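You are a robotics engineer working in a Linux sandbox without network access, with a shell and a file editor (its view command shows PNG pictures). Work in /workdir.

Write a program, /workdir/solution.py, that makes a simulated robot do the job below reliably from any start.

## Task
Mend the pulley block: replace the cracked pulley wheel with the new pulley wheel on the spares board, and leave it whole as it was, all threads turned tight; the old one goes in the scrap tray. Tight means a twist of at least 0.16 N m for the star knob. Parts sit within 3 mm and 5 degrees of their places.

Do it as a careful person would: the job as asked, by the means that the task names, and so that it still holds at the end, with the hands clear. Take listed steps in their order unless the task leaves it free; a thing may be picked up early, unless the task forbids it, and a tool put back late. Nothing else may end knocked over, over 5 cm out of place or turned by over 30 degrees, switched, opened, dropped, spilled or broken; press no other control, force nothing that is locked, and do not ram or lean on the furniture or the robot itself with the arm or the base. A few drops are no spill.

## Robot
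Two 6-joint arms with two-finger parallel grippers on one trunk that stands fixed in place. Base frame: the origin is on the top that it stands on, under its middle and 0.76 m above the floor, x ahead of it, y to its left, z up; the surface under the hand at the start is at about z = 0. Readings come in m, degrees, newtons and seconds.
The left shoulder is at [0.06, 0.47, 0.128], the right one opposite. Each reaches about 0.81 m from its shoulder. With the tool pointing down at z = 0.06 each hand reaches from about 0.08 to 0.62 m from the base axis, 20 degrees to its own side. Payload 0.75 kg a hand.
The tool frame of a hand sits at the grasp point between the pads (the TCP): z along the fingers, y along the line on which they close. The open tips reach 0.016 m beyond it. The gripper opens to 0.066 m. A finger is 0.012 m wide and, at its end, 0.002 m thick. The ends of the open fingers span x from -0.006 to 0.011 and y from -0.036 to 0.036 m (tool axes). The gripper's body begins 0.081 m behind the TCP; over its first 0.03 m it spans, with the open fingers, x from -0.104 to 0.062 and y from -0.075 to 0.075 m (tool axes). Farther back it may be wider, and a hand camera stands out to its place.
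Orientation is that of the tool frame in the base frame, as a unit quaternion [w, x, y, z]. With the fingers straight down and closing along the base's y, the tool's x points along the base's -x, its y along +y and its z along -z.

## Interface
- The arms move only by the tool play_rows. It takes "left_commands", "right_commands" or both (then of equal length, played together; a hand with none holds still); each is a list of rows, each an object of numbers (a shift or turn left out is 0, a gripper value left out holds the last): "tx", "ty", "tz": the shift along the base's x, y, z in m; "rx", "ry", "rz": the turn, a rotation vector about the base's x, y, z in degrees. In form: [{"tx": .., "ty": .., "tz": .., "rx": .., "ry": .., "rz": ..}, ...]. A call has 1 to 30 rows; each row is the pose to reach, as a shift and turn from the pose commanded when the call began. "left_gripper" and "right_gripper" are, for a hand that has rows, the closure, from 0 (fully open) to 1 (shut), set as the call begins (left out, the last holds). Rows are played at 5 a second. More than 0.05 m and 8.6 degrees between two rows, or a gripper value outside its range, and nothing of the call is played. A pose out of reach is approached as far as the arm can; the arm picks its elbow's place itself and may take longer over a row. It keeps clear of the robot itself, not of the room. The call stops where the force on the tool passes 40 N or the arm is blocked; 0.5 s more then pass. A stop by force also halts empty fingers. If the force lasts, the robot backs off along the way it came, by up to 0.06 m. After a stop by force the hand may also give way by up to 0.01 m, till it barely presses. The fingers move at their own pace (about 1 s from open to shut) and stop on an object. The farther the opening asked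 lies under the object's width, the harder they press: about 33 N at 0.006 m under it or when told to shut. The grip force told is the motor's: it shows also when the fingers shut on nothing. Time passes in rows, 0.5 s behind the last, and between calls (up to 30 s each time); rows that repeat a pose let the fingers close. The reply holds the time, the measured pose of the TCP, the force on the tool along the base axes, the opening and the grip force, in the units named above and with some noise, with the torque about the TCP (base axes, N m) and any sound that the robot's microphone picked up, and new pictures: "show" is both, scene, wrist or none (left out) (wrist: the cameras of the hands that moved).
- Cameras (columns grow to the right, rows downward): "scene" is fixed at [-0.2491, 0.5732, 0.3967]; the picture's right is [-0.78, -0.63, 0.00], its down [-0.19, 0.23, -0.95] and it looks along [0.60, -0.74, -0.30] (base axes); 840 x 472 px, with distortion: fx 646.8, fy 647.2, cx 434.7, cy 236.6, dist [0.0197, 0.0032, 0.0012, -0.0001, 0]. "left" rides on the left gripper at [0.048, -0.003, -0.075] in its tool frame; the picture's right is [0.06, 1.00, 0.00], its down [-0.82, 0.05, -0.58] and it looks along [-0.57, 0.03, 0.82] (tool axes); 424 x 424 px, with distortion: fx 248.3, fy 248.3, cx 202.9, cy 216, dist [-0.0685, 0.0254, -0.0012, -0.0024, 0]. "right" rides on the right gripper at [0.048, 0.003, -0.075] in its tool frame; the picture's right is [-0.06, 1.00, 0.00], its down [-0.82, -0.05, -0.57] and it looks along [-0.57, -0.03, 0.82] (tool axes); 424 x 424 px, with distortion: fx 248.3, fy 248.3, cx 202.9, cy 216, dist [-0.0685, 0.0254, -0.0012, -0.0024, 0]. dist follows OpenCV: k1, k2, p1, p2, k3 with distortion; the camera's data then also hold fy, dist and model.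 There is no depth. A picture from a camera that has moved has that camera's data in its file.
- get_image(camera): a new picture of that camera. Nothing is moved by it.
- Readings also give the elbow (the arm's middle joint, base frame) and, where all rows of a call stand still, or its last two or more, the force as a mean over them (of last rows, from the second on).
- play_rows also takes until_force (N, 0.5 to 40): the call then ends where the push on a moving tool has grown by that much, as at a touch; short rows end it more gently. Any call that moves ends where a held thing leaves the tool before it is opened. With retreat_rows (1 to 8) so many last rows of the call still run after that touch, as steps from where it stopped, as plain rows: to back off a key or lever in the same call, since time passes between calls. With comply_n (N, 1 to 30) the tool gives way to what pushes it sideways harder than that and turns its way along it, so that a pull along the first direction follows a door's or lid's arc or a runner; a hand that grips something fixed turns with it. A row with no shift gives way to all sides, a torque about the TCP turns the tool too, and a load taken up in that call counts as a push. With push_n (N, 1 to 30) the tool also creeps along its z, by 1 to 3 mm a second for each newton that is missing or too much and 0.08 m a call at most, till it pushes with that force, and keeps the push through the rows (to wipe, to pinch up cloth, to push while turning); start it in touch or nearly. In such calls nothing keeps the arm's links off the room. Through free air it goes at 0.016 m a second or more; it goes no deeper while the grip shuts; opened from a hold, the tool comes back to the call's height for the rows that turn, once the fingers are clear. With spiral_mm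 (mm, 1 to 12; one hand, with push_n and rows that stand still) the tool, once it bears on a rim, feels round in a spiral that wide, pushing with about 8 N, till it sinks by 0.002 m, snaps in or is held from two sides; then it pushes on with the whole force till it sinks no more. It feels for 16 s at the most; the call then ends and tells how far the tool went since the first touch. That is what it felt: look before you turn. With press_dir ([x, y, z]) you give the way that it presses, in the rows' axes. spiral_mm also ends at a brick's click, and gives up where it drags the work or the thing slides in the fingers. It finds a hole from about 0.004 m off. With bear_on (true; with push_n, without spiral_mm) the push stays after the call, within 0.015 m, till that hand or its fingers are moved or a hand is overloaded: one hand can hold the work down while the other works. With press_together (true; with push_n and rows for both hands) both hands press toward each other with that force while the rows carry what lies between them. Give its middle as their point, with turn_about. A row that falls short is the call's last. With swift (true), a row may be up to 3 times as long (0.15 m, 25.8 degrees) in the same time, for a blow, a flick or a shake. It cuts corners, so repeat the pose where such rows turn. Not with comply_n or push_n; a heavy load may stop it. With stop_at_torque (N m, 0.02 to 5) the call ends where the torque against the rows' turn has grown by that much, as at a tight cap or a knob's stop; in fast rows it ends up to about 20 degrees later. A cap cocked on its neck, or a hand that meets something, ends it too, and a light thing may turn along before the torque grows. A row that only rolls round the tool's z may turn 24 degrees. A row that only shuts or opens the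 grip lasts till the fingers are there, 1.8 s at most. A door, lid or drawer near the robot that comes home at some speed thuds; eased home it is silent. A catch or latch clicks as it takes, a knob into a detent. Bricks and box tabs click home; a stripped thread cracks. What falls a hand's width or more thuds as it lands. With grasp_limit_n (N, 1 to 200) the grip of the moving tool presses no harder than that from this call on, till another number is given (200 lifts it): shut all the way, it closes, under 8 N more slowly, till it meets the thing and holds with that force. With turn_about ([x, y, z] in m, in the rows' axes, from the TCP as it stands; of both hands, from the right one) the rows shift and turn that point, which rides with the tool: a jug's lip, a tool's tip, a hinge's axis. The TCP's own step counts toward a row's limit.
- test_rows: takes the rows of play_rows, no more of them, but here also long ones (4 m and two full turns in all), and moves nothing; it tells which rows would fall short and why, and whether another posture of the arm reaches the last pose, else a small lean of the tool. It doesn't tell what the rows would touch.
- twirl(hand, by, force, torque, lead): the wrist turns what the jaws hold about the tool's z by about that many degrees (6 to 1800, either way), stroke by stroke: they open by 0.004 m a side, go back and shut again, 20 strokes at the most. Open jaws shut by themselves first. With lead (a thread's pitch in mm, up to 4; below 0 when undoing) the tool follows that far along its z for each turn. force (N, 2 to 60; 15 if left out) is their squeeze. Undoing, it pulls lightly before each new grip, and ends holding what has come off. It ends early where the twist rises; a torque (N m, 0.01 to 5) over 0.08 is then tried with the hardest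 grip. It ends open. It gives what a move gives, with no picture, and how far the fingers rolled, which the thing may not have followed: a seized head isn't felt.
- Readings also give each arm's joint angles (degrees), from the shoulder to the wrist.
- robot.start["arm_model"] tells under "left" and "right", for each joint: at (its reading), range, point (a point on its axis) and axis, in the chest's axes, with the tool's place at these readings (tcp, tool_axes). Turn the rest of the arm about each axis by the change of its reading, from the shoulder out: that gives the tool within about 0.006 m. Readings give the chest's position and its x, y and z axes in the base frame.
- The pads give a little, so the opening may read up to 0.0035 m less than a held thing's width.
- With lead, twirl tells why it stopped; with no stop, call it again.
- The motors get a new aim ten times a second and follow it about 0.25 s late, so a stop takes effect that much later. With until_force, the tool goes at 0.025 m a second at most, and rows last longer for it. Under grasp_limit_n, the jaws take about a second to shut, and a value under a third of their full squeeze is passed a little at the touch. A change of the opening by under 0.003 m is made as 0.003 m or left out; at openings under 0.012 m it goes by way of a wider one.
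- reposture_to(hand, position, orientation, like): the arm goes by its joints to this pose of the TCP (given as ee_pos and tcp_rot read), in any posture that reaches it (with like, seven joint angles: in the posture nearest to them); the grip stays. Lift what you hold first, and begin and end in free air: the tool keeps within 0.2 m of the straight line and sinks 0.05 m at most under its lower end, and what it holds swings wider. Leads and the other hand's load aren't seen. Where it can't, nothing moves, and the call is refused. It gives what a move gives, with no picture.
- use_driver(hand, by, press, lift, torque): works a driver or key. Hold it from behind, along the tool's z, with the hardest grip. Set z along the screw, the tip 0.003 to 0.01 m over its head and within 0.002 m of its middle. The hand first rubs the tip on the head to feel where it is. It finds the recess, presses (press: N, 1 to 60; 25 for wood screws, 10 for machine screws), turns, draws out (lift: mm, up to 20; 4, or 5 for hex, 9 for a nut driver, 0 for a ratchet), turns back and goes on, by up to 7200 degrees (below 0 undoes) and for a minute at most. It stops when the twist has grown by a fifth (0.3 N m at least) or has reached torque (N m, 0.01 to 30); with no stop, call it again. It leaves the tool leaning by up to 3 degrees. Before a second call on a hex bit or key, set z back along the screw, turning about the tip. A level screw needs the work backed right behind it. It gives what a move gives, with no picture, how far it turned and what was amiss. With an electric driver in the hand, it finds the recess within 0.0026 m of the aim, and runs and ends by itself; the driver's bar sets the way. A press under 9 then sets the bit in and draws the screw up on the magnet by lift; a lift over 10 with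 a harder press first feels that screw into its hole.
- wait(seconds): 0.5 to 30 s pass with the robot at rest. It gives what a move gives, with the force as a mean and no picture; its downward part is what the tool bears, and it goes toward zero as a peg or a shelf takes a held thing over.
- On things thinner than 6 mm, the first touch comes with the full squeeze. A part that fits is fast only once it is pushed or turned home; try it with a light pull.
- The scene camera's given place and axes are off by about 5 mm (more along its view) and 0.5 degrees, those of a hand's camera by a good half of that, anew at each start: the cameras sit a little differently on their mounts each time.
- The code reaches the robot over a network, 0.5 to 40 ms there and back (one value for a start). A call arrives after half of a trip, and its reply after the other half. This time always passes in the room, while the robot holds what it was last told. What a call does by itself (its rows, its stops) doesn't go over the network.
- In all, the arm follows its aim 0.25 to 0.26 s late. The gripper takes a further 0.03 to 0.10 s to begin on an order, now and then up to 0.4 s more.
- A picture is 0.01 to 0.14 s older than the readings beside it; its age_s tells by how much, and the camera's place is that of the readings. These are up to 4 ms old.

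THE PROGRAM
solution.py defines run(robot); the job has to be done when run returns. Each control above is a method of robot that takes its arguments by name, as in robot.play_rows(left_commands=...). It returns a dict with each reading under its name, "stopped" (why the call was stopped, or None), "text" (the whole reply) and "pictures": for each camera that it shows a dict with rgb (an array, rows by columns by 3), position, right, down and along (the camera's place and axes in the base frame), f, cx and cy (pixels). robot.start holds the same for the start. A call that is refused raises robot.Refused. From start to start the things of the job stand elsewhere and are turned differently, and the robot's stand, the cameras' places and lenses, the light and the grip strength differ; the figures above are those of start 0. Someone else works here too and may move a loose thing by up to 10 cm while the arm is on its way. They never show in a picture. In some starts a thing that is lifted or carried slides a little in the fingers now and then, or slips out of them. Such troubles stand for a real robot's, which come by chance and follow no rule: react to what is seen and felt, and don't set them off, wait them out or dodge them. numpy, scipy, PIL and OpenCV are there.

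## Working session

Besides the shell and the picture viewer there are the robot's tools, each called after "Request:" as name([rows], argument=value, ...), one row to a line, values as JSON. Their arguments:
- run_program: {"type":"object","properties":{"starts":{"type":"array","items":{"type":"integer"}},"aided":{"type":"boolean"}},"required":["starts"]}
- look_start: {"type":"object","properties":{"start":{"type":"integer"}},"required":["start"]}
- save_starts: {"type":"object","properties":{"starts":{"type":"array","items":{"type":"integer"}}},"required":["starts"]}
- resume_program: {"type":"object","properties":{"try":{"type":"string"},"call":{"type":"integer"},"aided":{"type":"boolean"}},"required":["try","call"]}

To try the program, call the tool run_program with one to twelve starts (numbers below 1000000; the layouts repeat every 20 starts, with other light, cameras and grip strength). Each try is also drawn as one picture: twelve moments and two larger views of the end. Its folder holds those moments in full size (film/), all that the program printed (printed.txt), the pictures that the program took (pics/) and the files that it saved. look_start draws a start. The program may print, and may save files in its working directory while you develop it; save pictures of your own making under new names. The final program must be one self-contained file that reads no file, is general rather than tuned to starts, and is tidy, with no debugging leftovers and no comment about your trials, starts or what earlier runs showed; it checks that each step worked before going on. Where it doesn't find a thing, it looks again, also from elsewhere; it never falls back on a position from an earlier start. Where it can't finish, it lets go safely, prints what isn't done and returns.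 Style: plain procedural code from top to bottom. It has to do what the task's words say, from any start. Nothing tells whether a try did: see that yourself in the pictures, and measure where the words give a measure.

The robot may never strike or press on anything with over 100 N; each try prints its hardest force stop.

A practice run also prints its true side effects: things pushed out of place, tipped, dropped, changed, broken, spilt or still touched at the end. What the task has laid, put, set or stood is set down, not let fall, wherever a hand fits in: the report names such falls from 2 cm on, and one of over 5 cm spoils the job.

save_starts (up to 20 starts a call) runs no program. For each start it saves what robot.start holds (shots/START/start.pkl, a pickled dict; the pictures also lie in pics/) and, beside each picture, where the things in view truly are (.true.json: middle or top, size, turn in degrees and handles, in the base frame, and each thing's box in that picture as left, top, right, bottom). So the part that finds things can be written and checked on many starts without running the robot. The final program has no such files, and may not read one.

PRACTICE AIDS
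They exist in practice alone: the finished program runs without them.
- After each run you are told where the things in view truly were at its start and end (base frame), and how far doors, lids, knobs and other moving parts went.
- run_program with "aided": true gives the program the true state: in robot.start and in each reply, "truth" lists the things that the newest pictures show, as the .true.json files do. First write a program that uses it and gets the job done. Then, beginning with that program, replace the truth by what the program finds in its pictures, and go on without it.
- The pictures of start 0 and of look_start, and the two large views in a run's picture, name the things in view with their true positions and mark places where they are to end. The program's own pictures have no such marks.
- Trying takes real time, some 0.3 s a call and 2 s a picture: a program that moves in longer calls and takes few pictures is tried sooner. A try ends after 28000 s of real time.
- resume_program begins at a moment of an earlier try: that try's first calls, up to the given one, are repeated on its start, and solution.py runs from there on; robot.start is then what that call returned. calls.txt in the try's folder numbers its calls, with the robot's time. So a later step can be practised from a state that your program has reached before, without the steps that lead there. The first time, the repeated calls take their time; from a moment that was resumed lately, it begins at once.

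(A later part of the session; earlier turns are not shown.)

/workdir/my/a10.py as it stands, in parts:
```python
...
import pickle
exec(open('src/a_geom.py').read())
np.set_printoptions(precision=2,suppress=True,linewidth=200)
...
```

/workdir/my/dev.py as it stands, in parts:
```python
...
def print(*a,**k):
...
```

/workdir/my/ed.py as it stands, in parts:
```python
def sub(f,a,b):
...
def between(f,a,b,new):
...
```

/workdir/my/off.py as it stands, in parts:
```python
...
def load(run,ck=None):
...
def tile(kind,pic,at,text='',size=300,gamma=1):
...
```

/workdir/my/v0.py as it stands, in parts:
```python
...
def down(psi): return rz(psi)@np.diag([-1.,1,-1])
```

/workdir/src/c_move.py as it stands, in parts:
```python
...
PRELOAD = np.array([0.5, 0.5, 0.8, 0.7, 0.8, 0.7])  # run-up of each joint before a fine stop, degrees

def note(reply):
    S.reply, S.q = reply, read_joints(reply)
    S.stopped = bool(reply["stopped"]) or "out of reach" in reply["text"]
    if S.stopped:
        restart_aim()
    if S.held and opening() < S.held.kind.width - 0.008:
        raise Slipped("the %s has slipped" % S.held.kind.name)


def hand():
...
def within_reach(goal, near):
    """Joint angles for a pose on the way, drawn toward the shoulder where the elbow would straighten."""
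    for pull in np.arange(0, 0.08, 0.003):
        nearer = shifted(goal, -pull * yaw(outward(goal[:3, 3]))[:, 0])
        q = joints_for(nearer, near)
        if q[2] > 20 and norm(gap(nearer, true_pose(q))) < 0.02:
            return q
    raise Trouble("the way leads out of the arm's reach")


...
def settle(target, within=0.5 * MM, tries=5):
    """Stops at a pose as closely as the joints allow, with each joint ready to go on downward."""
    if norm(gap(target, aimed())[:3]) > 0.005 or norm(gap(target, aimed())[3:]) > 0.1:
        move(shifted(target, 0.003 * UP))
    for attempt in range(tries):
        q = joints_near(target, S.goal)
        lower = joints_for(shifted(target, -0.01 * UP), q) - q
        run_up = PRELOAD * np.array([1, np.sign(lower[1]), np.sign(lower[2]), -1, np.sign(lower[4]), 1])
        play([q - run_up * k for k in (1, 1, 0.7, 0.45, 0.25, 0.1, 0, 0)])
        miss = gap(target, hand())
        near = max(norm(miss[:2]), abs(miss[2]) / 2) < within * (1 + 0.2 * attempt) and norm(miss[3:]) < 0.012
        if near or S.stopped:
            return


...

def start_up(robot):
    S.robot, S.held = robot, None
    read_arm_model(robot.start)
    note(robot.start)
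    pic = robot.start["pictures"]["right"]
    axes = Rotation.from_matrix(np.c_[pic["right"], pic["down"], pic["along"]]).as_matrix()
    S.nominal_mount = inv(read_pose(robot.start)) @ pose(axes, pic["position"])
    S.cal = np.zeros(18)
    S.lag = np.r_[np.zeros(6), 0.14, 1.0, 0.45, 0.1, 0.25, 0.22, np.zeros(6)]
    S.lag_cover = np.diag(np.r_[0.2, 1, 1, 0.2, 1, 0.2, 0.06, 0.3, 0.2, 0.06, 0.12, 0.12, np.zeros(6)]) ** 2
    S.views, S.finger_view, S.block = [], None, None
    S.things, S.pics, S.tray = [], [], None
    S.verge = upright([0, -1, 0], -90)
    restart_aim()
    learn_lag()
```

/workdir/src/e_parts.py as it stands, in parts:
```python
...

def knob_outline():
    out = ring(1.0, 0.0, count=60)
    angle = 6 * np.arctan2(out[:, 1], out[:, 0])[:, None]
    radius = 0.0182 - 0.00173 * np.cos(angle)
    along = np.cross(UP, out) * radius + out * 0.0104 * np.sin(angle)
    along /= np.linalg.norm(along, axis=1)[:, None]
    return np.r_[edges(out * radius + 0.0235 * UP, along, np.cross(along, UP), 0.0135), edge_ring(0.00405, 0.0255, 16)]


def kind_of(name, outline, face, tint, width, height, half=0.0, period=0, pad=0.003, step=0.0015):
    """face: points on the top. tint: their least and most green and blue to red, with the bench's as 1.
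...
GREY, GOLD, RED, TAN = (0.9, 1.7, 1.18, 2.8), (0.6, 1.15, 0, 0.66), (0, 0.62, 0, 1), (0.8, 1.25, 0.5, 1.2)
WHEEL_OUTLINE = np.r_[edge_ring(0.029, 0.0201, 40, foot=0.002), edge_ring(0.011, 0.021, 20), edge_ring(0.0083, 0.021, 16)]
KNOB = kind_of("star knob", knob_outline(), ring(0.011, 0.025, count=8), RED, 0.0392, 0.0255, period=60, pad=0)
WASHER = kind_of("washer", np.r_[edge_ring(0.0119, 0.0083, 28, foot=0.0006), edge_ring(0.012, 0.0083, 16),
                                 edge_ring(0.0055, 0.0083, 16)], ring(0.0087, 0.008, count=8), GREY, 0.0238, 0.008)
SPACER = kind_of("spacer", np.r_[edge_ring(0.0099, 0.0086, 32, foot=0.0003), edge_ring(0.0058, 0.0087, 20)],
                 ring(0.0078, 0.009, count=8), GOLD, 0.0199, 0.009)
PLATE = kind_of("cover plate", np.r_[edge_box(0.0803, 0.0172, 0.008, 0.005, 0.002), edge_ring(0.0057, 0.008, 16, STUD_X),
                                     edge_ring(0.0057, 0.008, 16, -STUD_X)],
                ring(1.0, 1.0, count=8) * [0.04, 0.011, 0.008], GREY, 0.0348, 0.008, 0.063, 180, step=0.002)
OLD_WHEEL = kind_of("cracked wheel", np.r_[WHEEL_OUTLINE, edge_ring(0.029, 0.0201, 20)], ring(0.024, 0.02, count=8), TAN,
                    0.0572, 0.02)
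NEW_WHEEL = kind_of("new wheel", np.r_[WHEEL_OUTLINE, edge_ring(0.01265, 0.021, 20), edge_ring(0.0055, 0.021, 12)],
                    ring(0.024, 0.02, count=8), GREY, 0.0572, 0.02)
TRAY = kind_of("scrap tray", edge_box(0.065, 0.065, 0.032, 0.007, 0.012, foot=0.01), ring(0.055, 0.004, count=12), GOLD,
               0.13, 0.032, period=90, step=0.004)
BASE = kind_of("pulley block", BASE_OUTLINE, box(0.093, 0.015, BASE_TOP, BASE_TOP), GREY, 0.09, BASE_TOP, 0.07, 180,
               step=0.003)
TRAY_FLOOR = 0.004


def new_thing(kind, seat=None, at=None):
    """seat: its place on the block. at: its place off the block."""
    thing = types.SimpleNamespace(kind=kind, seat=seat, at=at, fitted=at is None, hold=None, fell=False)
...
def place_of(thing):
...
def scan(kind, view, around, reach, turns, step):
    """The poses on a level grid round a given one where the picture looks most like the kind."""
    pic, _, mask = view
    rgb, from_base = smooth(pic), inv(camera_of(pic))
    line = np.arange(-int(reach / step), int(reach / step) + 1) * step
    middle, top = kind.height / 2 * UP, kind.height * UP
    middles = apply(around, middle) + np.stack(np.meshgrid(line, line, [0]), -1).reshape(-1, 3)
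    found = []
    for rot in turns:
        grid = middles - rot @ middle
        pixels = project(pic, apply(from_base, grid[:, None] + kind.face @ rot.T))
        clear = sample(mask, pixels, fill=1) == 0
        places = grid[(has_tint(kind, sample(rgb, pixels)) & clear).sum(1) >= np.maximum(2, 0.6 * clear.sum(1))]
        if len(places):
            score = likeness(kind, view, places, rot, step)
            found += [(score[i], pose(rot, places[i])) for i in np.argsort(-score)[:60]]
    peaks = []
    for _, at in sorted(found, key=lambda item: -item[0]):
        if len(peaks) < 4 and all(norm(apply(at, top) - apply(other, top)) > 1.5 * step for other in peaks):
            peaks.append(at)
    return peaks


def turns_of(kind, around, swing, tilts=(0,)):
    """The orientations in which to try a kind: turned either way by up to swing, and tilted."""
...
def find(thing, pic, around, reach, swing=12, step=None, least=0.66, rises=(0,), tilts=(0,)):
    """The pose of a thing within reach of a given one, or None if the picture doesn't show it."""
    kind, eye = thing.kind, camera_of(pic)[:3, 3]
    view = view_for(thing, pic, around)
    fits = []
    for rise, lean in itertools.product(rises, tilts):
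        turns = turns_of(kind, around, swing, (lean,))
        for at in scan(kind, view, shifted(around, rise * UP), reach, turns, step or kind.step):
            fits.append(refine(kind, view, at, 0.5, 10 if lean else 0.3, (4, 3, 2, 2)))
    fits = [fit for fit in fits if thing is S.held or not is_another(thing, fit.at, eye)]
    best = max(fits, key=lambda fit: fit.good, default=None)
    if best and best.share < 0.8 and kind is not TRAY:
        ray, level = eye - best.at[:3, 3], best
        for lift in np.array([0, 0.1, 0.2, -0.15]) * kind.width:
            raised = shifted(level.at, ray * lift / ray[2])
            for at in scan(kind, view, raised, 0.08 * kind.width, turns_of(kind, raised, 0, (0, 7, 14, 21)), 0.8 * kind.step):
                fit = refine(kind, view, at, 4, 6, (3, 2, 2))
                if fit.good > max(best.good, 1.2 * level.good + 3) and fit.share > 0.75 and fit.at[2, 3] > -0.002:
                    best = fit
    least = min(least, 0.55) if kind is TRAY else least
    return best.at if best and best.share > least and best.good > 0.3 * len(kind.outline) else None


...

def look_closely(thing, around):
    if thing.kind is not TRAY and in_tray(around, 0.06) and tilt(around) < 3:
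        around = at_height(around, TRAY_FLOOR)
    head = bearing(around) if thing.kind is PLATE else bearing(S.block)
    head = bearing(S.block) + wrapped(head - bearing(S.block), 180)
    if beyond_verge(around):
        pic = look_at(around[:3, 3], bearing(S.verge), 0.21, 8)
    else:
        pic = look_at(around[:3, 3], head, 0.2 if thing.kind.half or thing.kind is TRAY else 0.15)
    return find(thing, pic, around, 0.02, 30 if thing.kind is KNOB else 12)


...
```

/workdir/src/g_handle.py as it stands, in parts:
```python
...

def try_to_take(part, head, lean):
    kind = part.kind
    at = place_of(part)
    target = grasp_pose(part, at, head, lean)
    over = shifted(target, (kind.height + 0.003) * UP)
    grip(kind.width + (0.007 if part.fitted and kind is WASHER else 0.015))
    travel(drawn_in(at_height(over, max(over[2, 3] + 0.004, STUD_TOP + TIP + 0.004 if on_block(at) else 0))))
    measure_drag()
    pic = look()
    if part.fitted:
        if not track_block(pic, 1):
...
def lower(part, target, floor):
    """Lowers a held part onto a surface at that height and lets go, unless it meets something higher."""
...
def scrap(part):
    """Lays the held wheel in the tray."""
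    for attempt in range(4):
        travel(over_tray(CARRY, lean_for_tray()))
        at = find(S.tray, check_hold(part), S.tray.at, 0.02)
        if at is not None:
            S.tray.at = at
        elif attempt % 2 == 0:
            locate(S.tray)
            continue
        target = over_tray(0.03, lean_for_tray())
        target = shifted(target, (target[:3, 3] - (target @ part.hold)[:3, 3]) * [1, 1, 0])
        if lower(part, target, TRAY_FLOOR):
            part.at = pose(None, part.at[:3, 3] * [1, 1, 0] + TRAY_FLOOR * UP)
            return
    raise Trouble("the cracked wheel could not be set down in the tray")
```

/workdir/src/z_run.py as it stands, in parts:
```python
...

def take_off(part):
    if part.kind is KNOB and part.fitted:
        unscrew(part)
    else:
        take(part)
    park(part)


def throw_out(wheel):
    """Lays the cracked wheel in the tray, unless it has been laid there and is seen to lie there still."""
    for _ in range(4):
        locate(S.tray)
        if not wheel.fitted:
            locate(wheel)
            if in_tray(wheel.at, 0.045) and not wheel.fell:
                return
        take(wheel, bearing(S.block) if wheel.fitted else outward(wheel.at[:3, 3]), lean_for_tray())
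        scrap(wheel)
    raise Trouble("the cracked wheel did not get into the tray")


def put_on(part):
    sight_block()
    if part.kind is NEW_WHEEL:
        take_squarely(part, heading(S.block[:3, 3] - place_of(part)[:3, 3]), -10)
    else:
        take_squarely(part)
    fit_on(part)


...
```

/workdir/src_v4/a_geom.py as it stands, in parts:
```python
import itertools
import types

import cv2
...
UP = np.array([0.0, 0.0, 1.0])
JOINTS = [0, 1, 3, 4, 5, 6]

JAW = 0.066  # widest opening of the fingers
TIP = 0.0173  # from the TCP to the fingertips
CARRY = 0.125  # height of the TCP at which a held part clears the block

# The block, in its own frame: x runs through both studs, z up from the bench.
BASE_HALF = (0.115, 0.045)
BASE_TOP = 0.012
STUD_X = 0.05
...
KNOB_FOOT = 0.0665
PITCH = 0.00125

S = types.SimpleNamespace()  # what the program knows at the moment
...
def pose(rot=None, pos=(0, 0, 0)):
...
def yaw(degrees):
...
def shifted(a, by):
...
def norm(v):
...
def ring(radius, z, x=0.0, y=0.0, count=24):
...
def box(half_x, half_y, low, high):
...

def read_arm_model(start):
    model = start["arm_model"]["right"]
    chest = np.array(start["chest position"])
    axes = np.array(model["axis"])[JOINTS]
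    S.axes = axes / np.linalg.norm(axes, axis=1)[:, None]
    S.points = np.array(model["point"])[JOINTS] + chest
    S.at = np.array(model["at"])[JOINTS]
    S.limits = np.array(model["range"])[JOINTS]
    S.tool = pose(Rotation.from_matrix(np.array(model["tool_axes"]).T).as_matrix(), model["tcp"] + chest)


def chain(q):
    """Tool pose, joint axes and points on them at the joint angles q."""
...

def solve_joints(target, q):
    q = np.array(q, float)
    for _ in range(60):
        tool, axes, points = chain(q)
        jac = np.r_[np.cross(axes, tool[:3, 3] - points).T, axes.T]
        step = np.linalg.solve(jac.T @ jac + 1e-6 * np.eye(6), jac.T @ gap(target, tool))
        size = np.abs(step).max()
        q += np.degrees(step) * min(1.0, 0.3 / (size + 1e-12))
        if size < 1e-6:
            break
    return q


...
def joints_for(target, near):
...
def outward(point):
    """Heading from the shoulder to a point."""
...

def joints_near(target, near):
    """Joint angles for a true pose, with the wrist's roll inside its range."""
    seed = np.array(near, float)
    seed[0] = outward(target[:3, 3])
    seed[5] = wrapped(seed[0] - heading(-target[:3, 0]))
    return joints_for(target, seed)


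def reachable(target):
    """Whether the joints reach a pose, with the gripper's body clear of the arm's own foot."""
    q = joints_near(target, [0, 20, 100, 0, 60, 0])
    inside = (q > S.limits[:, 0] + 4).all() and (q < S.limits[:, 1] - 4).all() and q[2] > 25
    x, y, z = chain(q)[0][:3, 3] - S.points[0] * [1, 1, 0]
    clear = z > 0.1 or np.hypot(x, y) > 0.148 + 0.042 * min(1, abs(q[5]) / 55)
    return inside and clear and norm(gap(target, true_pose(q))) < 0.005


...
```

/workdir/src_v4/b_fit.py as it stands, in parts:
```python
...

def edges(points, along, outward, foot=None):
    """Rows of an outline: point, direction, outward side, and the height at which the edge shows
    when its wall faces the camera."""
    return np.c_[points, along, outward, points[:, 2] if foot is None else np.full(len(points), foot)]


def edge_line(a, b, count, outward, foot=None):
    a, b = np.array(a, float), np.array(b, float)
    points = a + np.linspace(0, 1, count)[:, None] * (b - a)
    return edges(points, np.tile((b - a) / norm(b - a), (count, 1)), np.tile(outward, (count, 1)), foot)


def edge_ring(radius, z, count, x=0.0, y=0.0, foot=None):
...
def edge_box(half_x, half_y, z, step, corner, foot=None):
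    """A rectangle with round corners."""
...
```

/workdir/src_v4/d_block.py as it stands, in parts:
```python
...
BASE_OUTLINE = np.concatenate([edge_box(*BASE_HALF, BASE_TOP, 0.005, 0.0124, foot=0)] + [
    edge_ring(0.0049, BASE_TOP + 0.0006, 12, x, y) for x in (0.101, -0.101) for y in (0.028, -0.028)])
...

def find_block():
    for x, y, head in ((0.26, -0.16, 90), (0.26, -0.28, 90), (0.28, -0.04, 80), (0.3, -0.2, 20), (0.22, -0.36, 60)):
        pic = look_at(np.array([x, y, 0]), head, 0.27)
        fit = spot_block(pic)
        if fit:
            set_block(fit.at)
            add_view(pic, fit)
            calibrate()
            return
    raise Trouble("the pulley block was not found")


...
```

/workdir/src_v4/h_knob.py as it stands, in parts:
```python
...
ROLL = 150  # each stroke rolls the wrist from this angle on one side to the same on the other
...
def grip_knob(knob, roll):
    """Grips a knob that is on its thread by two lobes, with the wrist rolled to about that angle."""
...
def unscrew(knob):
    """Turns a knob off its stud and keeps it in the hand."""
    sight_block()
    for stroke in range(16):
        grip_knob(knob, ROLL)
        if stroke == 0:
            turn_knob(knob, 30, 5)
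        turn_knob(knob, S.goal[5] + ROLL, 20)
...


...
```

```bash
cd /workdir; python3 -c "
import pickle,glob,numpy as np
for f in sorted(glob.glob('runs/02[5-9]_*/log.pkl')+glob.glob('runs/015_*/log.pkl')):
    try: L=pickle.load(open(f,'rb'))[1]
    except Exception as e: print(f,e); continue
    P=np.array([r['right_ee_pos'] for c,n,a,r in L if r]); J=np.array([r['right_joint angles'] for c,n,a,r in L if r])
    d=np.hypot(P[:,0]-0.06,P[:,1]+0.47); i=d.argmin()
    print(f.split('/')[1],len(L),'min d %.3f at z %.3f'%(d[i],P[i,2]),'j1',J[:,0].min(),J[:,0].max(),'j2',J[:,1].min(),'j4',J[:,3].min(),J[:,3].max())
"
```

```text
015_start0 696 min d 0.223 at z 0.251 j1 23.3 90.2 j2 -26.7 j4 41.6 140.9
015_start1 646 min d 0.203 at z 0.252 j1 3.3 94.6 j2 -30.8 j4 34.8 147.7
015_start10 671 min d 0.198 at z 0.152 j1 5.0 75.4 j2 -29.1 j4 29.0 147.7
015_start11 630 min d 0.220 at z 0.148 j1 7.2 83.7 j2 -26.1 j4 39.1 146.3
015_start12 672 min d 0.173 at z 0.148 j1 5.9 86.1 j2 -34.1 j4 37.2 151.5
015_start13 660 min d 0.204 at z 0.051 j1 19.5 86.5 j2 -28.5 j4 33.0 143.8
015_start14 656 min d 0.177 at z 0.052 j1 0.8 73.2 j2 -32.8 j4 27.1 148.4
015_start15 821 min d 0.229 at z 0.150 j1 16.9 79.3 j2 -24.4 j4 27.6 144.1
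015_start6 688 min d 0.196 at z 0.149 j1 16.1 87.9 j2 -28.3 j4 32.2 143.2
015_start7 628 min d 0.153 at z 0.250 j1 -14.3 81.6 j2 -39.7 j4 30.2 145.6
015_start8 403 min d 0.121 at z 0.099 j1 23.1 91.6 j2 -36.0 j4 25.9 150.9
015_start9 700 min d 0.222 at z 0.042 j1 11.4 87.4 j2 -23.2 j4 27.7 143.2
025_start1 732 min d 0.098 at z 0.179 j1 -48.5 104.2 j2 -56.5 j4 22.6 148.9
025_start12 717 min d 0.172 at z 0.148 j1 5.6 91.1 j2 -34.3 j4 29.8 145.8
025_start17 559 min d 0.096 at z 0.174 j1 -32.2 99.2 j2 -55.6 j4 24.8 146.5
025_start4 490 min d 0.168 at z 0.250 j1 -31.9 78.8 j2 -36.2 j4 27.8 129.6
025_start6 684 min d 0.188 at z 0.176 j1 16.3 119.7 j2 -37.8 j4 25.8 141.1
025_start9 503 min d 0.203 at z 0.179 j1 11.7 84.2 j2 -36.4 j4 27.5 133.5
026_start103 706 min d 0.171 at z 0.151 j1 9.4 91.5 j2 -35.4 j4 26.1 147.4
026_start104 677 min d 0.208 at z 0.252 j1 0.6 71.1 j2 -29.0 j4 26.7 128.6
026_start105 692 min d 0.198 at z 0.251 j1 -1.2 72.5 j2 -30.1 j4 32.2 135.0
026_start106 655 min d 0.199 at z 0.150 j1 15.7 92.3 j2 -28.2 j4 31.7 140.9
026_start107 734 min d 0.154 at z 0.250 j1 -32.4 83.4 j2 -39.5 j4 27.6 142.3
026_start108 723 min d 0.176 at z 0.154 j1 24.3 91.0 j2 -36.5 j4 27.2 148.0
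026_start109 686 min d 0.252 at z 0.250 j1 11.7 79.1 j2 -19.7 j4 26.6 131.9
026_start110 674 min d 0.224 at z 0.257 j1 4.8 77.2 j2 -25.8 j4 25.3 138.0
026_start111 664 min d 0.243 at z 0.253 j1 6.8 81.1 j2 -23.9 j4 40.8 139.1
026_start112 664 min d 0.172 at z 0.145 j1 6.0 96.9 j2 -34.0 j4 35.4 146.0
026_start113 648 min d 0.204 at z 0.054 j1 19.0 87.5 j2 -28.7 j4 30.7 143.9
026_start114 673 min d 0.175 at z 0.150 j1 0.8 74.4 j2 -33.1 j4 23.4 145.3
027_start107 96 min d 0.214 at z 0.249 j1 -13.5 83.3 j2 -27.7 j4 87.3 142.5
028_start9 44 min d 0.323 at z 0.247 j1 42.5 69.1 j2 -7.5 j4 29.0 94.8
029_start4 40 min d 0.221 at z 0.225 j1 -24.4 42.4 j2 -32.9 j4 88.7 125.1
```

```bash
cd /workdir; cat my/moves.py | head -30; grep -H "find_dropped(" runs/01[4-9]_*/printed.txt runs/026_*/printed.txt | grep ">" | cut -c1-120 | head -40; cat mk.sh; cat my/full.py
```

```text
import re,glob,sys,numpy as np
for f in sorted(sum([glob.glob('runs/%s_*/printed.txt'%r) for r in sys.argv[1:]],[])):
    L=[l.strip() for l in open(f) if l.strip()];out=[]
    for i,l in enumerate(L):
        m=re.match(r'(\d+) > search\(([a-z ]+), \[(.*?)\]',l)
        if m and int(m.group(1))>60:
            p=np.array([float(x) for x in m.group(3).split()])[:2]*1000
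            for k in L[i+1:i+40]:
                g=re.match(r'(\d+) find\(.*, 0.02, \d+\) -> <\[(.*?)\]',k)
                if g: q=np.array([float(x) for x in g.group(2).split()])[:2];out.append('%s@%s %.0fmm %dcalls%s'%(m.group(2).split()[-1],m.group(1),np.linalg.norm(p-q),int(g.group(1))-int(m.group(1)),' DROP' if '0.05 0.06' in l else ''));break
    if out: print(f.split('/')[1][:3],f.split('/')[1][9:],'; '.join(out))
runs/014_start0/printed.txt:389 > find_dropped(cover plate)
runs/015_start15/printed.txt:502 > find_dropped(cover plate)
runs/017_start16/printed.txt:300 > find_dropped(cracked wheel)
runs/017_start8/printed.txt:248 > find_dropped(cover plate)
runs/018_start20/printed.txt:508 > find_dropped(washer)
runs/018_start20/printed.txt:560 > find_dropped(star knob)
runs/018_start21/printed.txt:105 > find_dropped(star knob)
runs/018_start24/printed.txt:113 > find_dropped(star knob)
runs/018_start24/printed.txt:334 > find_dropped(cracked wheel)
runs/018_start24/printed.txt:383 > find_dropped(new wheel)
runs/018_start24/printed.txt:438 > find_dropped(spacer)
runs/018_start26/printed.txt:116 > find_dropped(star knob)
runs/018_start26/printed.txt:261 > find_dropped(washer)
runs/018_start26/printed.txt:508 > find_dropped(washer)
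runs/018_start26/printed.txt:561 > find_dropped(washer)
runs/018_start26/printed.txt:612 > find_dropped(star knob)
runs/018_start27/printed.txt:251 > find_dropped(cover plate)
runs/018_start29/printed.txt:111 > find_dropped(star knob)
runs/018_start29/printed.txt:231 > find_dropped(star knob)
runs/018_start29/printed.txt:279 > find_dropped(washer)
runs/018_start29/printed.txt:364 > find_dropped(spacer)
runs/018_start29/printed.txt:551 > find_dropped(washer)
runs/018_start29/printed.txt:605 > find_dropped(star knob)
runs/018_start33/printed.txt:323 > find_dropped(new wheel)
runs/018_start38/printed.txt:364 > find_dropped(cover plate)
runs/018_start38/printed.txt:416 > find_dropped(washer)
runs/026_start104/printed.txt:258 > find_dropped(cover plate)
runs/026_start108/printed.txt:381 > find_dropped(cover plate)
#!/bin/sh
# mk.sh EXPERIMENT.py : dev build
cd /workdir; cat src/[a-z]_*.py my/dev.py $1 > solution.py; python3 -m py_compile solution.py
def experiment(robot): real_run(robot)
```

```bash
cd /workdir; cat my/dev.py; cat my/inject.py; cat my/sum.sh
```

```text
# dev helpers, appended after the program's source
import pickle, glob, time, os, copy, functools, traceback
np.set_printoptions(precision=2,suppress=True,linewidth=200)
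KINDS={k.name:k for k in (KNOB,WASHER,SPACER,PLATE,OLD_WHEEL,NEW_WHEEL,TRAY,BASE)}
class Rec:
    def __init__(s,robot): s.r=robot;s.start=robot.start;s.Refused=robot.Refused;s.log=[];s.n=0
    def __getattr__(s,name):
        f=getattr(s.r,name)
        def g(**k):
            r=f(**k);s.n+=1;s.log.append((s.n,name,k,r))
            if r.get('stopped'): print(' '*DEPTH[0],s.n,'STOPPED',r['stopped'])
            for l in r['text'].split('\n'):
                if l and not l.startswith(('left_','right_','chest','time','right joints','left joints','truth','stops so','stopped')): print(' '*DEPTH[0],s.n,'TEXT',l[:150])
            return r
        return g
def truth(name,r=None):
    t=(r or S.reply).get('truth',[]);t=t['things'] if isinstance(t,dict) else t
    return [(x['centre'],x['yaw'],x['tilt']) for x in t if x['name']==name]
def checkpoint(tag):
    d={k:v for k,v in vars(S).items() if k not in ('robot','pics')};d['calls']=S.robot.n
    pickle.dump(d,open('ck_%s.pkl'%tag,'wb'))
def restore(robot,path):
    d=pickle.load(open('/workdir/runs/'+path,'rb'));robot.n=d.pop('calls');vars(S).update(d);S.robot=robot;S.pics=[]
    for t in S.things: t.kind=KINDS[t.kind.name];t.fell=getattr(t,'fell',False)
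    S.tray=S.things[-2]
    if not hasattr(S,'verge'): n=S.things[-1].at if S.things[-1].at is not None and S.things[-1].at[1,3]<S.block[1,3]-.15 else shifted(S.block,[0,-.3,0]);S.verge=upright(n[:3,3],heading(n[:3,3]-S.block[:3,3]))
def state():
    h=inv(S.block)@hand() if S.block is not None else hand();r=S.reply
    return 'hand %s h%.0f z%s q7 %.0f gap %.1f F%s M%s'%(np.round(h[:3,3]*1000,1),heading(-h[:3,0]),np.round(np.degrees(h[:2,2]),1),S.q[5],1000*opening(),r['right_ft_force'],r['right_moment'])
def st(tag=''): print(S.robot.n,tag,state())
def extra():
    print('   >>',[l for l in S.reply['text'].split('\n') if not l.startswith(('left','right_','chest','time','right joints'))])
def short(v):
    if isinstance(v,np.ndarray) and v.shape==(4,4): return '<%s y%.0f t%.1f>'%(np.round(v[:3,3]*1000,1),bearing(v),tilt(v))
    if isinstance(v,types.SimpleNamespace):
        if hasattr(v,'kind'): return v.kind.name
        if hasattr(v,'share'): return 'fit(%d %.2f %s)'%(v.good,v.share,short(v.at))
        return getattr(v,'name','ns')
    if isinstance(v,dict): return 'pic'
    if isinstance(v,(float,np.floating)): return '%.4g'%v
    if isinstance(v,(list,tuple)): return '[..]'
    return str(v)
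DEPTH=[0];TRUE={'star knob':'star knob','washer':'nylon washer','spacer':'brass spacer','cover plate':'cover plate','cracked wheel':'cracked pulley wheel','new wheel':'pulley wheel','scrap tray':'scrap tray'}
def trace(name,enter=False,after=None):
    f=globals()[name]
    def g(*a,**k):
        text='%s(%s)'%(name,', '.join(map(short,a)))
        if enter: print(' '*DEPTH[0]+'%d > %s'%(S.robot.n if hasattr(S,'robot') else 0,text))
        if enter=='ck' and hasattr(S,'robot'): checkpoint('%d'%S.robot.n)
        DEPTH[0]+=1
        try: r=f(*a,**k)
        finally: DEPTH[0]-=1
        if not enter or after: print(' '*DEPTH[0]+'%d %s -> %s %s'%(S.robot.n,name if enter else text,short(r),after(r,*a) if after else ''))
        return r
    g.__name__=name;globals()[name]=g
SAID=['']
_print=print
def print(*a,**k):
    if a and str(a[0]).startswith(('Stopped:','The pulley block is','The hand could')): SAID[0]+=a[0]
    _print(*a,**k)
FITS=[];OUT=['done']
_refine=refine
def refine(*a):
    f=_refine(*a);FITS.append(f);return f
def after_find(r,thing,*a):
    fs=[f for f in FITS if r is not None and f.at is r] or sorted(FITS,key=lambda f:-f.good)[:1];del FITS[:]
    out=' '.join('%d %.2f'%(f.good,f.share) for f in fs)
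    t=truth(TRUE[thing.kind.name])
    if t and r is not None:
        c=apply(r,[0,0,thing.kind.height/2]);b=min(t,key=lambda x:norm(c-x[0]));out+=' true-est %s yaw %s tilt %s'%(np.round((b[0]-c)*1000,1),b[1],b[2])
    return out
def after_inspect(r,thing,*a):
    del FITS[:];t=truth(TRUE[thing.kind.name])
    if r is None or not t: return str(t)
    c=apply(r,[0,0,thing.kind.height/2]);b=min(t,key=lambda x:norm(c-x[0]));return 'true-est %s tilt %s'%(np.round((b[0]-c)*1000,1),b[2])
def after_block(r,*a):
    t=truth('pulley bracket');return short(S.block)+(' true %s'%(t[0],) if t else '')
def setup_trace():
    for n in ('take_off','throw_out','put_on','screw_on','find_dropped'): trace(n,'ck')
    for n in ('screw_home','take','park','fit_on','unscrew','start_thread','scrap','search','locate','try_to_take','sight_block','line_up','grip_knob','lower','drag_clear','sweep_base','lay_flat','take_anew','put_down_blindly'): trace(n,True)
    trace('find',after=after_find);trace('inspect',after=after_inspect);trace('track_block',after=after_block)
    trace('survey_block',after=lambda r:'%d views cal %s fingers %s lag %s '%(len(S.views),S.cal,S.finger_view is not None,S.lag)+after_block(r))
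    trace('check_hold',after=lambda r,p:short(p.hold))
    for n in ('creep','grip','settle','turn_knob','comes_off'): trace(n,after=lambda *a:state())
    trace('release',after=lambda r:' '.join('%.1f'%(1000*t.seat[2,3]) for t in S.things[:2]));trace('choose_grasp',after=lambda r,*a:'%.0f %.0f'%r);trace('free_spot');trace('cracked_side')
real_run=run
def run(robot):
    robot=Rec(robot);setup_trace();t=time.time()
    try: experiment(robot)
    except Exception as e: print(traceback.format_exc()[-1200:]);OUT[0]=repr(e)
    finally:
        pickle.dump((robot.start,robot.log),open('log.pkl','wb'));print(' '*3000+'\n'+OUT[0],SAID[0][:150]);print('calls',robot.n,'real %.0f'%(time.time()-t),'sim',S.reply['time_s'])

# opens the fingers in mid-carry, to practise finding a dropped part
import random
def inject(wanted):
    """wanted(part) -> None or share of the call's rows to play before the drop"""
    plain=Rec.__getattr__
    def get(s,name):
        g=plain(s,name)
        if name!='play_rows': return g
        def h(**k):
            rows=k.get('right_commands')
            if getattr(S,'held',None) and rows and TRAVEL[0] and len(rows)>4:
                z=[hand()[2,3]+r.get('tz',0) for r in rows]
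                ok=[i for i in range(2,len(rows)) if 0.085<z[i]<0.14]
                if ok and wanted(S.held):
                    i=RNG.choice(ok);g(**dict(k,right_commands=rows[:i]))
                    rest=[{a:rows[j][a]-rows[i-1][a] for a in rows[j]} for j in range(i,min(len(rows),i+2))]
                    g(right_commands=rest,right_gripper=max(0,1-(opening()+.008)/JAW))
                    r=g(right_commands=[{}]*3,right_gripper=1,show='both')
                    print('INJECTED',s.n,S.held.kind.name,short(inv(S.block)@true_pose(read_joints(r))),truth(TRUE[S.held.kind.name],r))
                    return dict(r,stopped='injected')
            return g(**k)
        return h
    Rec.__getattr__=get
TRAVEL=[0];RNG=random.Random(1)
_travel=travel
def travel(*a,**k):
    TRAVEL[0]+=1
    try: return _travel(*a,**k)
    finally: TRAVEL[0]-=1
#!/bin/sh
# sum.sh RUN : unusual events of each start
for d in /workdir/runs/$1_start*; do echo "== $(basename $d) $(tail -2 $d/printed.txt | tr '\n' ' ' | cut -c1-110)"; grep -v '^ *$' $d/printed.txt | awk '$1>45' | grep -E 'STOPPED|TEXT|find_dropped|> search|drag_clear|sweep_base|take_anew|blindly|-> None [0-9]|track_block.*False|line_up.*, [1-9]\)|park\(new' | grep -v 'torque grew' | sed 's/^ *//' | cut -c1-${2:-130} | head -${3:-14}; done
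```

```bash
cd /workdir; cat my/ed.py; python3 - <<'E'
import sys; sys.path.insert(0,'my')
from ed import *
sub('src/a_geom.py','''def joints_near(target, near):''','''def from_shoulder(at):
    return norm(at[:2, 3] - S.points[0, :2])


def joints_near(target, near):''')
sub('src/a_geom.py','''    x, y, z = chain(q)[0][:3, 3] - S.points[0] * [1, 1, 0]
    clear = z > 0.1 or np.hypot(x, y) > 0.148 + 0.042 * min(1, abs(q[5]) / 55)
''','''    tool = chain(q)[0]
    clear = from_shoulder(tool) > (NEAREST if tool[2, 3] > 0.1 else 0.148 + 0.042 * min(1, abs(q[5]) / 55))
''')
sub('src/a_geom.py','''CARRY = 0.125  # height of the TCP at which a held part clears the block
''','''CARRY = 0.125  # height of the TCP at which a held part clears the block
NEAREST = 0.12  # how near to the shoulder's upright axis the raised hand may come
''')
sub('src/c_move.py','''    """Joint angles for a pose on the way, drawn toward the shoulder where the elbow would straighten."""
    for pull in np.arange(0, 0.08, 0.003):
        nearer = shifted(goal, -pull * yaw(outward(goal[:3, 3]))[:, 0])
''','''    """Joint angles for a pose on the way: kept off the shoulder, and drawn in where the elbow would straighten."""
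    for pull in np.arange(0, 0.08, 0.003) + min(0, from_shoulder(goal) - NEAREST + 0.015):
        nearer = shifted(goal, -pull * yaw(outward(goal[:3, 3]))[:, 0])
''')
E
cat src/[a-z]_*.py > /tmp/all.py; awk 'length>120{print FILENAME": "FNR": "length}' src/*.py; python3 -m pyflakes /tmp/all.py 2>&1 | head; python3 - <<'E'
import ast,re
s=open('/tmp/all.py').read();t=ast.parse(s)
names=[n.name for n in t.body if isinstance(n,(ast.FunctionDef,ast.ClassDef))]
for n in t.body:
    if isinstance(n,ast.Assign):
        for x in ast.walk(n.targets[0]):
            if isinstance(x,ast.Name): names.append(x.id)
use={}
for x in ast.walk(t):
    if isinstance(x,ast.Name) and isinstance(x.ctx,ast.Load): use[x.id]=use.get(x.id,0)+1
print('unused',[n for n in names if n not in use])
# unused args / locals
for f in ast.walk(t):
    if isinstance(f,ast.FunctionDef):
        st={x.id for x in ast.walk(f) if isinstance(x,ast.Name) and isinstance(x.ctx,ast.Store)}|{a.arg for a in f.args.args}
        ld={x.id for x in ast.walk(f) if isinstance(x,ast.Name) and isinstance(x.ctx,ast.Load)}
        u=st-ld-{'_'}
        if u: print(f.name,'unused',u)
        sh=st&set(names)
        if sh: print(f.name,'shadows',sh)
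attrs={}
for x in ast.walk(t):
    if isinstance(x,ast.Attribute) and isinstance(x.value,ast.Name) and x.value.id=='S': attrs.setdefault(x.attr,set()).add(type(x.ctx).__name__)
print({k:v for k,v in attrs.items() if len(v)<2})
print('no doc',[f.name for f in t.body if isinstance(f,ast.FunctionDef) and not ast.get_docstring(f) and f.end_lineno-f.lineno>5])
E
```

```text
def sub(f,a,b):
    s=open('/workdir/src/'+f).read();assert s.count(a)==1,(f,a,s.count(a));open('/workdir/src/'+f,'w').write(s.replace(a,b))
def between(f,a,b,new):
    s=open('/workdir/src/'+f).read();i=s.index(a);j=s.index(b,i) if b else len(s);open('/workdir/src/'+f,'w').write(s[:i]+new+s[j:])
src/e_parts.py: 24: 122
src/e_parts.py: 30: 121
src/e_parts.py: 33: 121
src/e_parts.py: 153: 126
python3.13: No module named pyflakes
unused ['run']
edges shadows {'outward'}
edge_line shadows {'outward'}
settle shadows {'lower'}
scan shadows {'line'}
grip_knob unused {'attempt'}
unscrew shadows {'stroke'}
{}
no doc ['read_arm_model', 'solve_joints', 'note', 'start_up', 'find_block', 'knob_outline', 'look_closely', 'try_to_take', 'put_on', 'run']Traceback (most recent call last):
  File "<stdin>", line 3, in <module>
  File "/workdir/my/ed.py", line 2, in sub
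    s=open('/workdir/src/'+f).read();assert s.count(a)==1,(f,a,s.count(a));open('/workdir/src/'+f,'w').write(s.replace(a,b))
      ~~~~^^^^^^^^^^^^^^^^^^^
FileNotFoundError: [Errno 2] No such file or directory: '/workdir/src/src/a_geom.py'
```

```bash
cd /workdir; python3 - <<'E'
import sys; sys.path.insert(0,'my')
from ed import *
sub('a_geom.py','''def joints_near(target, near):''','''def from_shoulder(at):
    return norm(at[:2, 3] - S.points[0, :2])


def joints_near(target, near):''')
sub('a_geom.py','''    x, y, z = chain(q)[0][:3, 3] - S.points[0] * [1, 1, 0]
    clear = z > 0.1 or np.hypot(x, y) > 0.148 + 0.042 * min(1, abs(q[5]) / 55)
''','''    tool = chain(q)[0]
    clear = from_shoulder(tool) > (NEAREST if tool[2, 3] > 0.1 else 0.148 + 0.042 * min(1, abs(q[5]) / 55))
''')
sub('a_geom.py','''CARRY = 0.125  # height of the TCP at which a held part clears the block
''','''CARRY = 0.125  # height of the TCP at which a held part clears the block
NEAREST = 0.12  # how near to the shoulder's upright axis the raised hand may stop
''')
sub('c_move.py','''    """Joint angles for a pose on the way, drawn toward the shoulder where the elbow would straighten."""
    for pull in np.arange(0, 0.08, 0.003):
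''','''    """Joint angles for a pose on the way: kept off the shoulder, and drawn in where the elbow would straighten."""
    for pull in np.arange(0, 0.08, 0.003) + min(0, from_shoulder(goal) - NEAREST + 0.015):
''')
# tidy
sub('a_geom.py','''import itertools
import types
''','''"""Mends the pulley block with the right arm.

The hand's camera first measures the block from many sides, which also shows how far the soft arm is from where
it is read. Knobs, washers, cover plate and spacer then come off and are laid on free bench, the cracked wheel
goes into the scrap tray, and the new wheel and all other parts go back on in their order. A part is looked for
anew before each grip and measured in the fingers before it is set down.

Lengths are in metres and angles in degrees. A pose is a 4 x 4 matrix in the base frame, and a part's origin is
the middle of its underside.
"""
import itertools
import types
''')
sub('a_geom.py','''JOINTS = [0, 1, 3, 4, 5, 6]
''','''JOINTS = [0, 1, 3, 4, 5, 6]  # those of the seven readings that move
''')
sub('a_geom.py','''PITCH = 0.00125
''','''PITCH = 0.00125  # of the studs' thread
''')
sub('a_geom.py','''def read_arm_model(start):
''','''def read_arm_model(start):
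    """Keeps the right arm's axes and ranges, in the base frame."""
''')
sub('a_geom.py','''def solve_joints(target, q):
''','''def solve_joints(target, q):
    """The joint angles near q at which the model's tool has the given pose."""
''')
sub('b_fit.py','''def edges(points, along, outward, foot=None):''','''def edges(points, along, side, foot=None):''')
sub('b_fit.py','''np.c_[points, along, outward, points''','''np.c_[points, along, side, points''')
sub('b_fit.py','''def edge_line(a, b, count, outward, foot=None):''','''def edge_line(a, b, count, side, foot=None):''')
sub('b_fit.py','''np.tile(outward, (count, 1))''','''np.tile(side, (count, 1))''')
sub('c_move.py','''        lower = joints_for(shifted(target, -0.01 * UP), q) - q
        run_up = PRELOAD * np.array([1, np.sign(lower[1]), np.sign(lower[2]), -1, np.sign(lower[4]), 1])
''','''        down = np.sign(joints_for(shifted(target, -0.01 * UP), q) - q)
        run_up = PRELOAD * np.array([1, down[1], down[2], -1, down[4], 1])
''')
sub('c_move.py','''def note(reply):
''','''def note(reply):
    """Takes in a reply, and checks that a held part is still between the pads."""
''')
sub('c_move.py','''def start_up(robot):
''','''def start_up(robot):
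    """Sets what is known before anything has been seen or felt."""
''')
sub('d_block.py','''def find_block():
''','''def find_block():
    """Looks over the bench from high up until the block shows."""
''')
sub('e_parts.py','''def knob_outline():
''','''def knob_outline():
    """The six-lobed rim of a star knob, and its hole."""
''')
sub('e_parts.py','''def look_closely(thing, around):
''','''def look_closely(thing, around):
    """The pose of a thing that lies within 2 cm of a given one, from a picture taken over it, or None."""
''')
sub('e_parts.py','''    line = np.arange(-int(reach / step), int(reach / step) + 1) * step
''','''    steps = np.arange(-int(reach / step), int(reach / step) + 1) * step
''')
sub('e_parts.py','''np.meshgrid(line, line, [0])''','''np.meshgrid(steps, steps, [0])''')
between('e_parts.py','WHEEL_OUTLINE = ','TRAY_FLOOR = ','''WHEEL_OUTLINE = np.r_[edge_ring(0.029, 0.0201, 40, foot=0.002), edge_ring(0.011, 0.021, 20),
                      edge_ring(0.0083, 0.021, 16)]
WASHER_OUTLINE = np.r_[edge_ring(0.0119, 0.0083, 28, foot=0.0006), edge_ring(0.012, 0.0083, 16),
                       edge_ring(0.0055, 0.0083, 16)]
SPACER_OUTLINE = np.r_[edge_ring(0.0099, 0.0086, 32, foot=0.0003), edge_ring(0.0058, 0.0087, 20)]
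PLATE_OUTLINE = np.r_[edge_box(0.0803, 0.0172, 0.008, 0.005, 0.002), edge_ring(0.0057, 0.008, 16, STUD_X),
                      edge_ring(0.0057, 0.008, 16, -STUD_X)]

KNOB = kind_of("star knob", knob_outline(), ring(0.011, 0.025, count=8), RED, 0.0392, 0.0255, period=60, pad=0)
WASHER = kind_of("washer", WASHER_OUTLINE, ring(0.0087, 0.008, count=8), GREY, 0.0238, 0.008)
SPACER = kind_of("spacer", SPACER_OUTLINE, ring(0.0078, 0.009, count=8), GOLD, 0.0199, 0.009)
PLATE = kind_of("cover plate", PLATE_OUTLINE, ring(1.0, 1.0, count=8) * [0.04, 0.011, 0.008], GREY, 0.0348, 0.008,
                half=0.063, period=180, step=0.002)
OLD_WHEEL = kind_of("cracked wheel", np.r_[WHEEL_OUTLINE, edge_ring(0.029, 0.0201, 20)],
                    ring(0.024, 0.02, count=8), TAN, 0.0572, 0.02)
NEW_WHEEL = kind_of("new wheel", np.r_[WHEEL_OUTLINE, edge_ring(0.01265, 0.021, 20), edge_ring(0.0055, 0.021, 12)],
                    ring(0.024, 0.02, count=8), GREY, 0.0572, 0.02)
TRAY = kind_of("scrap tray", edge_box(0.065, 0.065, 0.032, 0.007, 0.012, foot=0.01), ring(0.055, 0.004, count=12),
               GOLD, 0.13, 0.032, period=90, step=0.004)
BASE = kind_of("pulley block", BASE_OUTLINE, box(0.093, 0.015, BASE_TOP, BASE_TOP), GREY, 0.09, BASE_TOP,
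               half=0.07, period=180, step=0.003)
''')
sub('e_parts.py','''            for at in scan(kind, view, raised, 0.08 * kind.width, turns_of(kind, raised, 0, (0, 7, 14, 21)), 0.8 * kind.step):
''','''            turns = turns_of(kind, raised, 0, (0, 7, 14, 21))
            for at in scan(kind, view, raised, 0.08 * kind.width, turns, 0.8 * kind.step):
''')
sub('g_handle.py','''def try_to_take(part, head, lean):
''','''def try_to_take(part, head, lean):
    """Looks once more from just over a part, grips it and lifts it clear. Returns whether it is in the hand."""
''')
sub('h_knob.py','''    for attempt in range(4):
        at = place_of(knob)''','''    for _ in range(4):
        at = place_of(knob)''')
sub('h_knob.py','''    for stroke in range(16):
        grip_knob(knob, ROLL)
        if stroke == 0:''','''    for count in range(16):
        grip_knob(knob, ROLL)
        if count == 0:''')
sub('z_run.py','''def put_on(part):
''','''def put_on(part):
    """Brings a wheel, spacer, plate or washer to its seat."""
''')
sub('z_run.py','''def take_off(part):
''','''def take_off(part):
    """Takes a part off the block and lays it on the bench."""
''')
E
awk 'length>120{print FILENAME": "FNR": "length}' src/*.py; ./mk.sh my/full.py; cp -r src src_v5
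```

```text
(no output)
```

Request:
run_program(starts=[115,116,117,118,119,120,121,122,123,124,125,126], aided=true)

```text
start 115: the program ran to its end; ended at 1656 s after 756 calls; force stops 0; side effects: none; picture: runs/032_start115/film.png
truly, at the start (base frame, m): pulley bracket middle [0.306, -0.097, 0.038], turned -114.0 degrees; pulley wheel middle [0.327, -0.051, 0.031], turned -114.0 degrees; nylon washer middle [0.327, -0.051, 0.062], turned -114.0 degrees; pulley wheel middle [0.312, -0.375, 0.019], turned -112.0 degrees; nylon washer middle [0.286, -0.143, 0.062], turned -114.0 degrees; cover plate middle [0.306, -0.097, 0.054], turned -114.0 degrees; star knob middle [0.327, -0.051, 0.079], turned -114.0 degrees; star knob middle [0.286, -0.143, 0.079], turned -114.0 degrees; cracked pulley wheel middle [0.286, -0.143, 0.031], turned -114.0 degrees; scrap top [0.24, 0.143, 0.004], turned -86.0 degrees; scrap tray middle [0.24, 0.143, 0.016], turned -86.0 degrees; pulley block leaflet middle [0.544, -0.112, 0.133], turned -98.0 degrees; spares board middle [0.298, -0.343, 0.011], turned -90.0 degrees; table box left latch middle [0.337, -0.527, 0.119], turned to 148.0 degrees (shut 0.0, open 150.0); tee shirt middle [0.536, 0.36, 0.022], its own corners (two of the hem, then the upper outer ends) [[0.791, 0.246, 0.003], [0.791, 0.408, 0.009], [0.446, 0.455, 0.035], [0.435, 0.253, 0.046]], the middle of its top edge [0.315, 0.364, 0.008], 34% lying open
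truly, at the end (base frame, m): pulley bracket middle [0.296, -0.11, 0.038], turned -116.0 degrees; pulley wheel middle [0.318, -0.065, 0.031], turned -116.0 degrees; nylon washer middle [0.317, -0.065, 0.062], turned -116.0 degrees; pulley wheel middle [0.275, -0.154, 0.031], turned -141.0 degrees; nylon washer middle [0.274, -0.154, 0.062], turned -115.0 degrees; cover plate middle [0.296, -0.109, 0.054], turned -116.0 degrees; star knob middle [0.318, -0.065, 0.079], turned 138.0 degrees; star knob middle [0.274, -0.155, 0.079], turned 138.0 degrees; cracked pulley wheel middle [0.234, 0.129, 0.014], turned -106.0 degrees; scrap top [0.24, 0.143, 0.004], turned -86.0 degrees; spares board middle [0.298, -0.343, 0.011], turned -90.0 degrees; table box left latch middle [0.337, -0.527, 0.119], turned to 148.0 degrees (shut 0.0, open 150.0); pulley block leaflet middle [0.544, -0.112, 0.133], turned -98.0 degrees; tee shirt middle [0.536, 0.36, 0.022], its own corners (two of the hem, then the upper outer ends) [[0.791, 0.246, 0.003], [0.791, 0.408, 0.009], [0.446, 0.455, 0.035], [0.435, 0.253, 0.046]], the middle of its top edge [0.315, 0.364, 0.008], 34% lying open; shorts middle [0.539, 0.559, 0.01], its own corners (two of the hem, then the upper outer ends) [[0.277, 0.656, 0.002], [0.327, 0.425, 0.002], [0.792, 0.488, 0.014], [0.737, 0.686, 0.002]], the middle of its top edge [0.772, 0.569, 0.006], 49% lying open; scrap tray middle [0.24, 0.143, 0.016], turned -86.0 degrees
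truly, parts that move: table box left latch turns from 0 (shut) to 150 (open) degrees: 148 at the start, 148 to 148 on the way, 148 at the end
                                                                                                                                                                                                                                                                                                                                                                                                                                                                                                                                                                                                                                                                                                                                                                                                                                                                                                                                                                                                                                                                                                                                                                                                                                                                                                                                                                                                                                                                                                                                                                                                                                                                                                                                                                                                                                                                                                                                                                                                                                                                                                                                                                                                                                                                                                                                                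                                                                                                                                     
done The pulley block is mended, and the cracked wheel lies in the scrap tray.
calls 756 real 1020 sim 1655.9

start 116: the program ran to its end; ended at 1453 s after 671 calls; force stops 0; side effects: none; picture: runs/032_start116/film.png
truly, at the start (base frame, m): pulley bracket middle [0.297, -0.123, 0.038], turned -69.0 degrees; brass spacer middle [0.278, -0.077, 0.046], turned -69.0 degrees; pulley wheel middle [0.278, -0.077, 0.031], turned -69.0 degrees; nylon washer middle [0.278, -0.077, 0.062], turned -69.0 degrees; brass spacer middle [0.315, -0.17, 0.046], turned -69.0 degrees; pulley wheel middle [0.314, -0.397, 0.019], turned -60.0 degrees; nylon washer middle [0.315, -0.17, 0.062], turned -69.0 degrees; cover plate middle [0.297, -0.123, 0.054], turned -69.0 degrees; star knob middle [0.278, -0.077, 0.079], turned -69.0 degrees; star knob middle [0.315, -0.17, 0.079], turned -69.0 degrees; cracked pulley wheel middle [0.315, -0.17, 0.031], turned -69.0 degrees; scrap top [0.274, 0.109, 0.004], turned -57.0 degrees; scrap tray middle [0.274, 0.109, 0.016], turned -57.0 degrees; pulley block leaflet middle [0.513, -0.143, 0.133], turned -95.0 degrees; spares board middle [0.266, -0.365, 0.011], turned -109.0 degrees; table box left latch middle [0.287, -0.527, 0.119], turned to 148.0 degrees (shut 0.0, open 150.0)
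truly, at the end (base frame, m): pulley bracket middle [0.283, -0.132, 0.038], turned -69.0 degrees; brass spacer middle [0.265, -0.085, 0.046], turned -69.0 degrees; pulley wheel middle [0.265, -0.085, 0.031], turned -69.0 degrees; nylon washer middle [0.264, -0.085, 0.062], turned -68.0 degrees; brass spacer middle [0.301, -0.178, 0.046], turned -69.0 degrees; pulley wheel middle [0.301, -0.179, 0.031], turned -39.0 degrees; nylon washer middle [0.3, -0.178, 0.062], turned -68.0 degrees; cover plate middle [0.282, -0.132, 0.054], turned -69.0 degrees; star knob middle [0.265, -0.085, 0.079], turned -155.0 degrees; star knob middle [0.301, -0.178, 0.079], turned -169.0 degrees; cracked pulley wheel middle [0.268, 0.095, 0.014], turned -110.0 degrees; scrap top [0.274, 0.109, 0.004], turned -57.0 degrees; spares board middle [0.266, -0.365, 0.011], turned -109.0 degrees; pulley block leaflet middle [0.513, -0.143, 0.133], turned -95.0 degrees; table box left latch middle [0.287, -0.527, 0.119], turned to 148.0 degrees (shut 0.0, open 150.0); tee shirt middle [0.486, 0.36, 0.022], its own corners (two of the hem, then the upper outer ends) [[0.741, 0.246, 0.003], [0.74, 0.409, 0.009], [0.396, 0.455, 0.035], [0.385, 0.253, 0.046]], the middle of its top edge [0.265, 0.364, 0.008], 34% lying open
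truly, parts that move: table box left latch turns from 0 (shut) to 150 (open) degrees: 148 at the start, 148 to 148 on the way, 148 at the end
                                                                                                                                                                                                                                                                                                                                                                                                                                                                                                                                                                                                                                                                                                                                                                                                                                                                                                                                                                                                                                                                                                                                                                                                                                                                                                                                                                                                                                                                                                                                                                                                                                                                                                                                                                                                                                                                                                                                                                                                                                                                                                                                                                                                                                                                                                                                                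                                                                                                                                      
done The pulley block is mended, and the cracked wheel lies in the scrap tray.
calls 671 real 928 sim 1453.3

start 117: the program ran to its end; ended at 1487 s after 695 calls; force stops 0; side effects: none; picture: runs/032_start117/film.png
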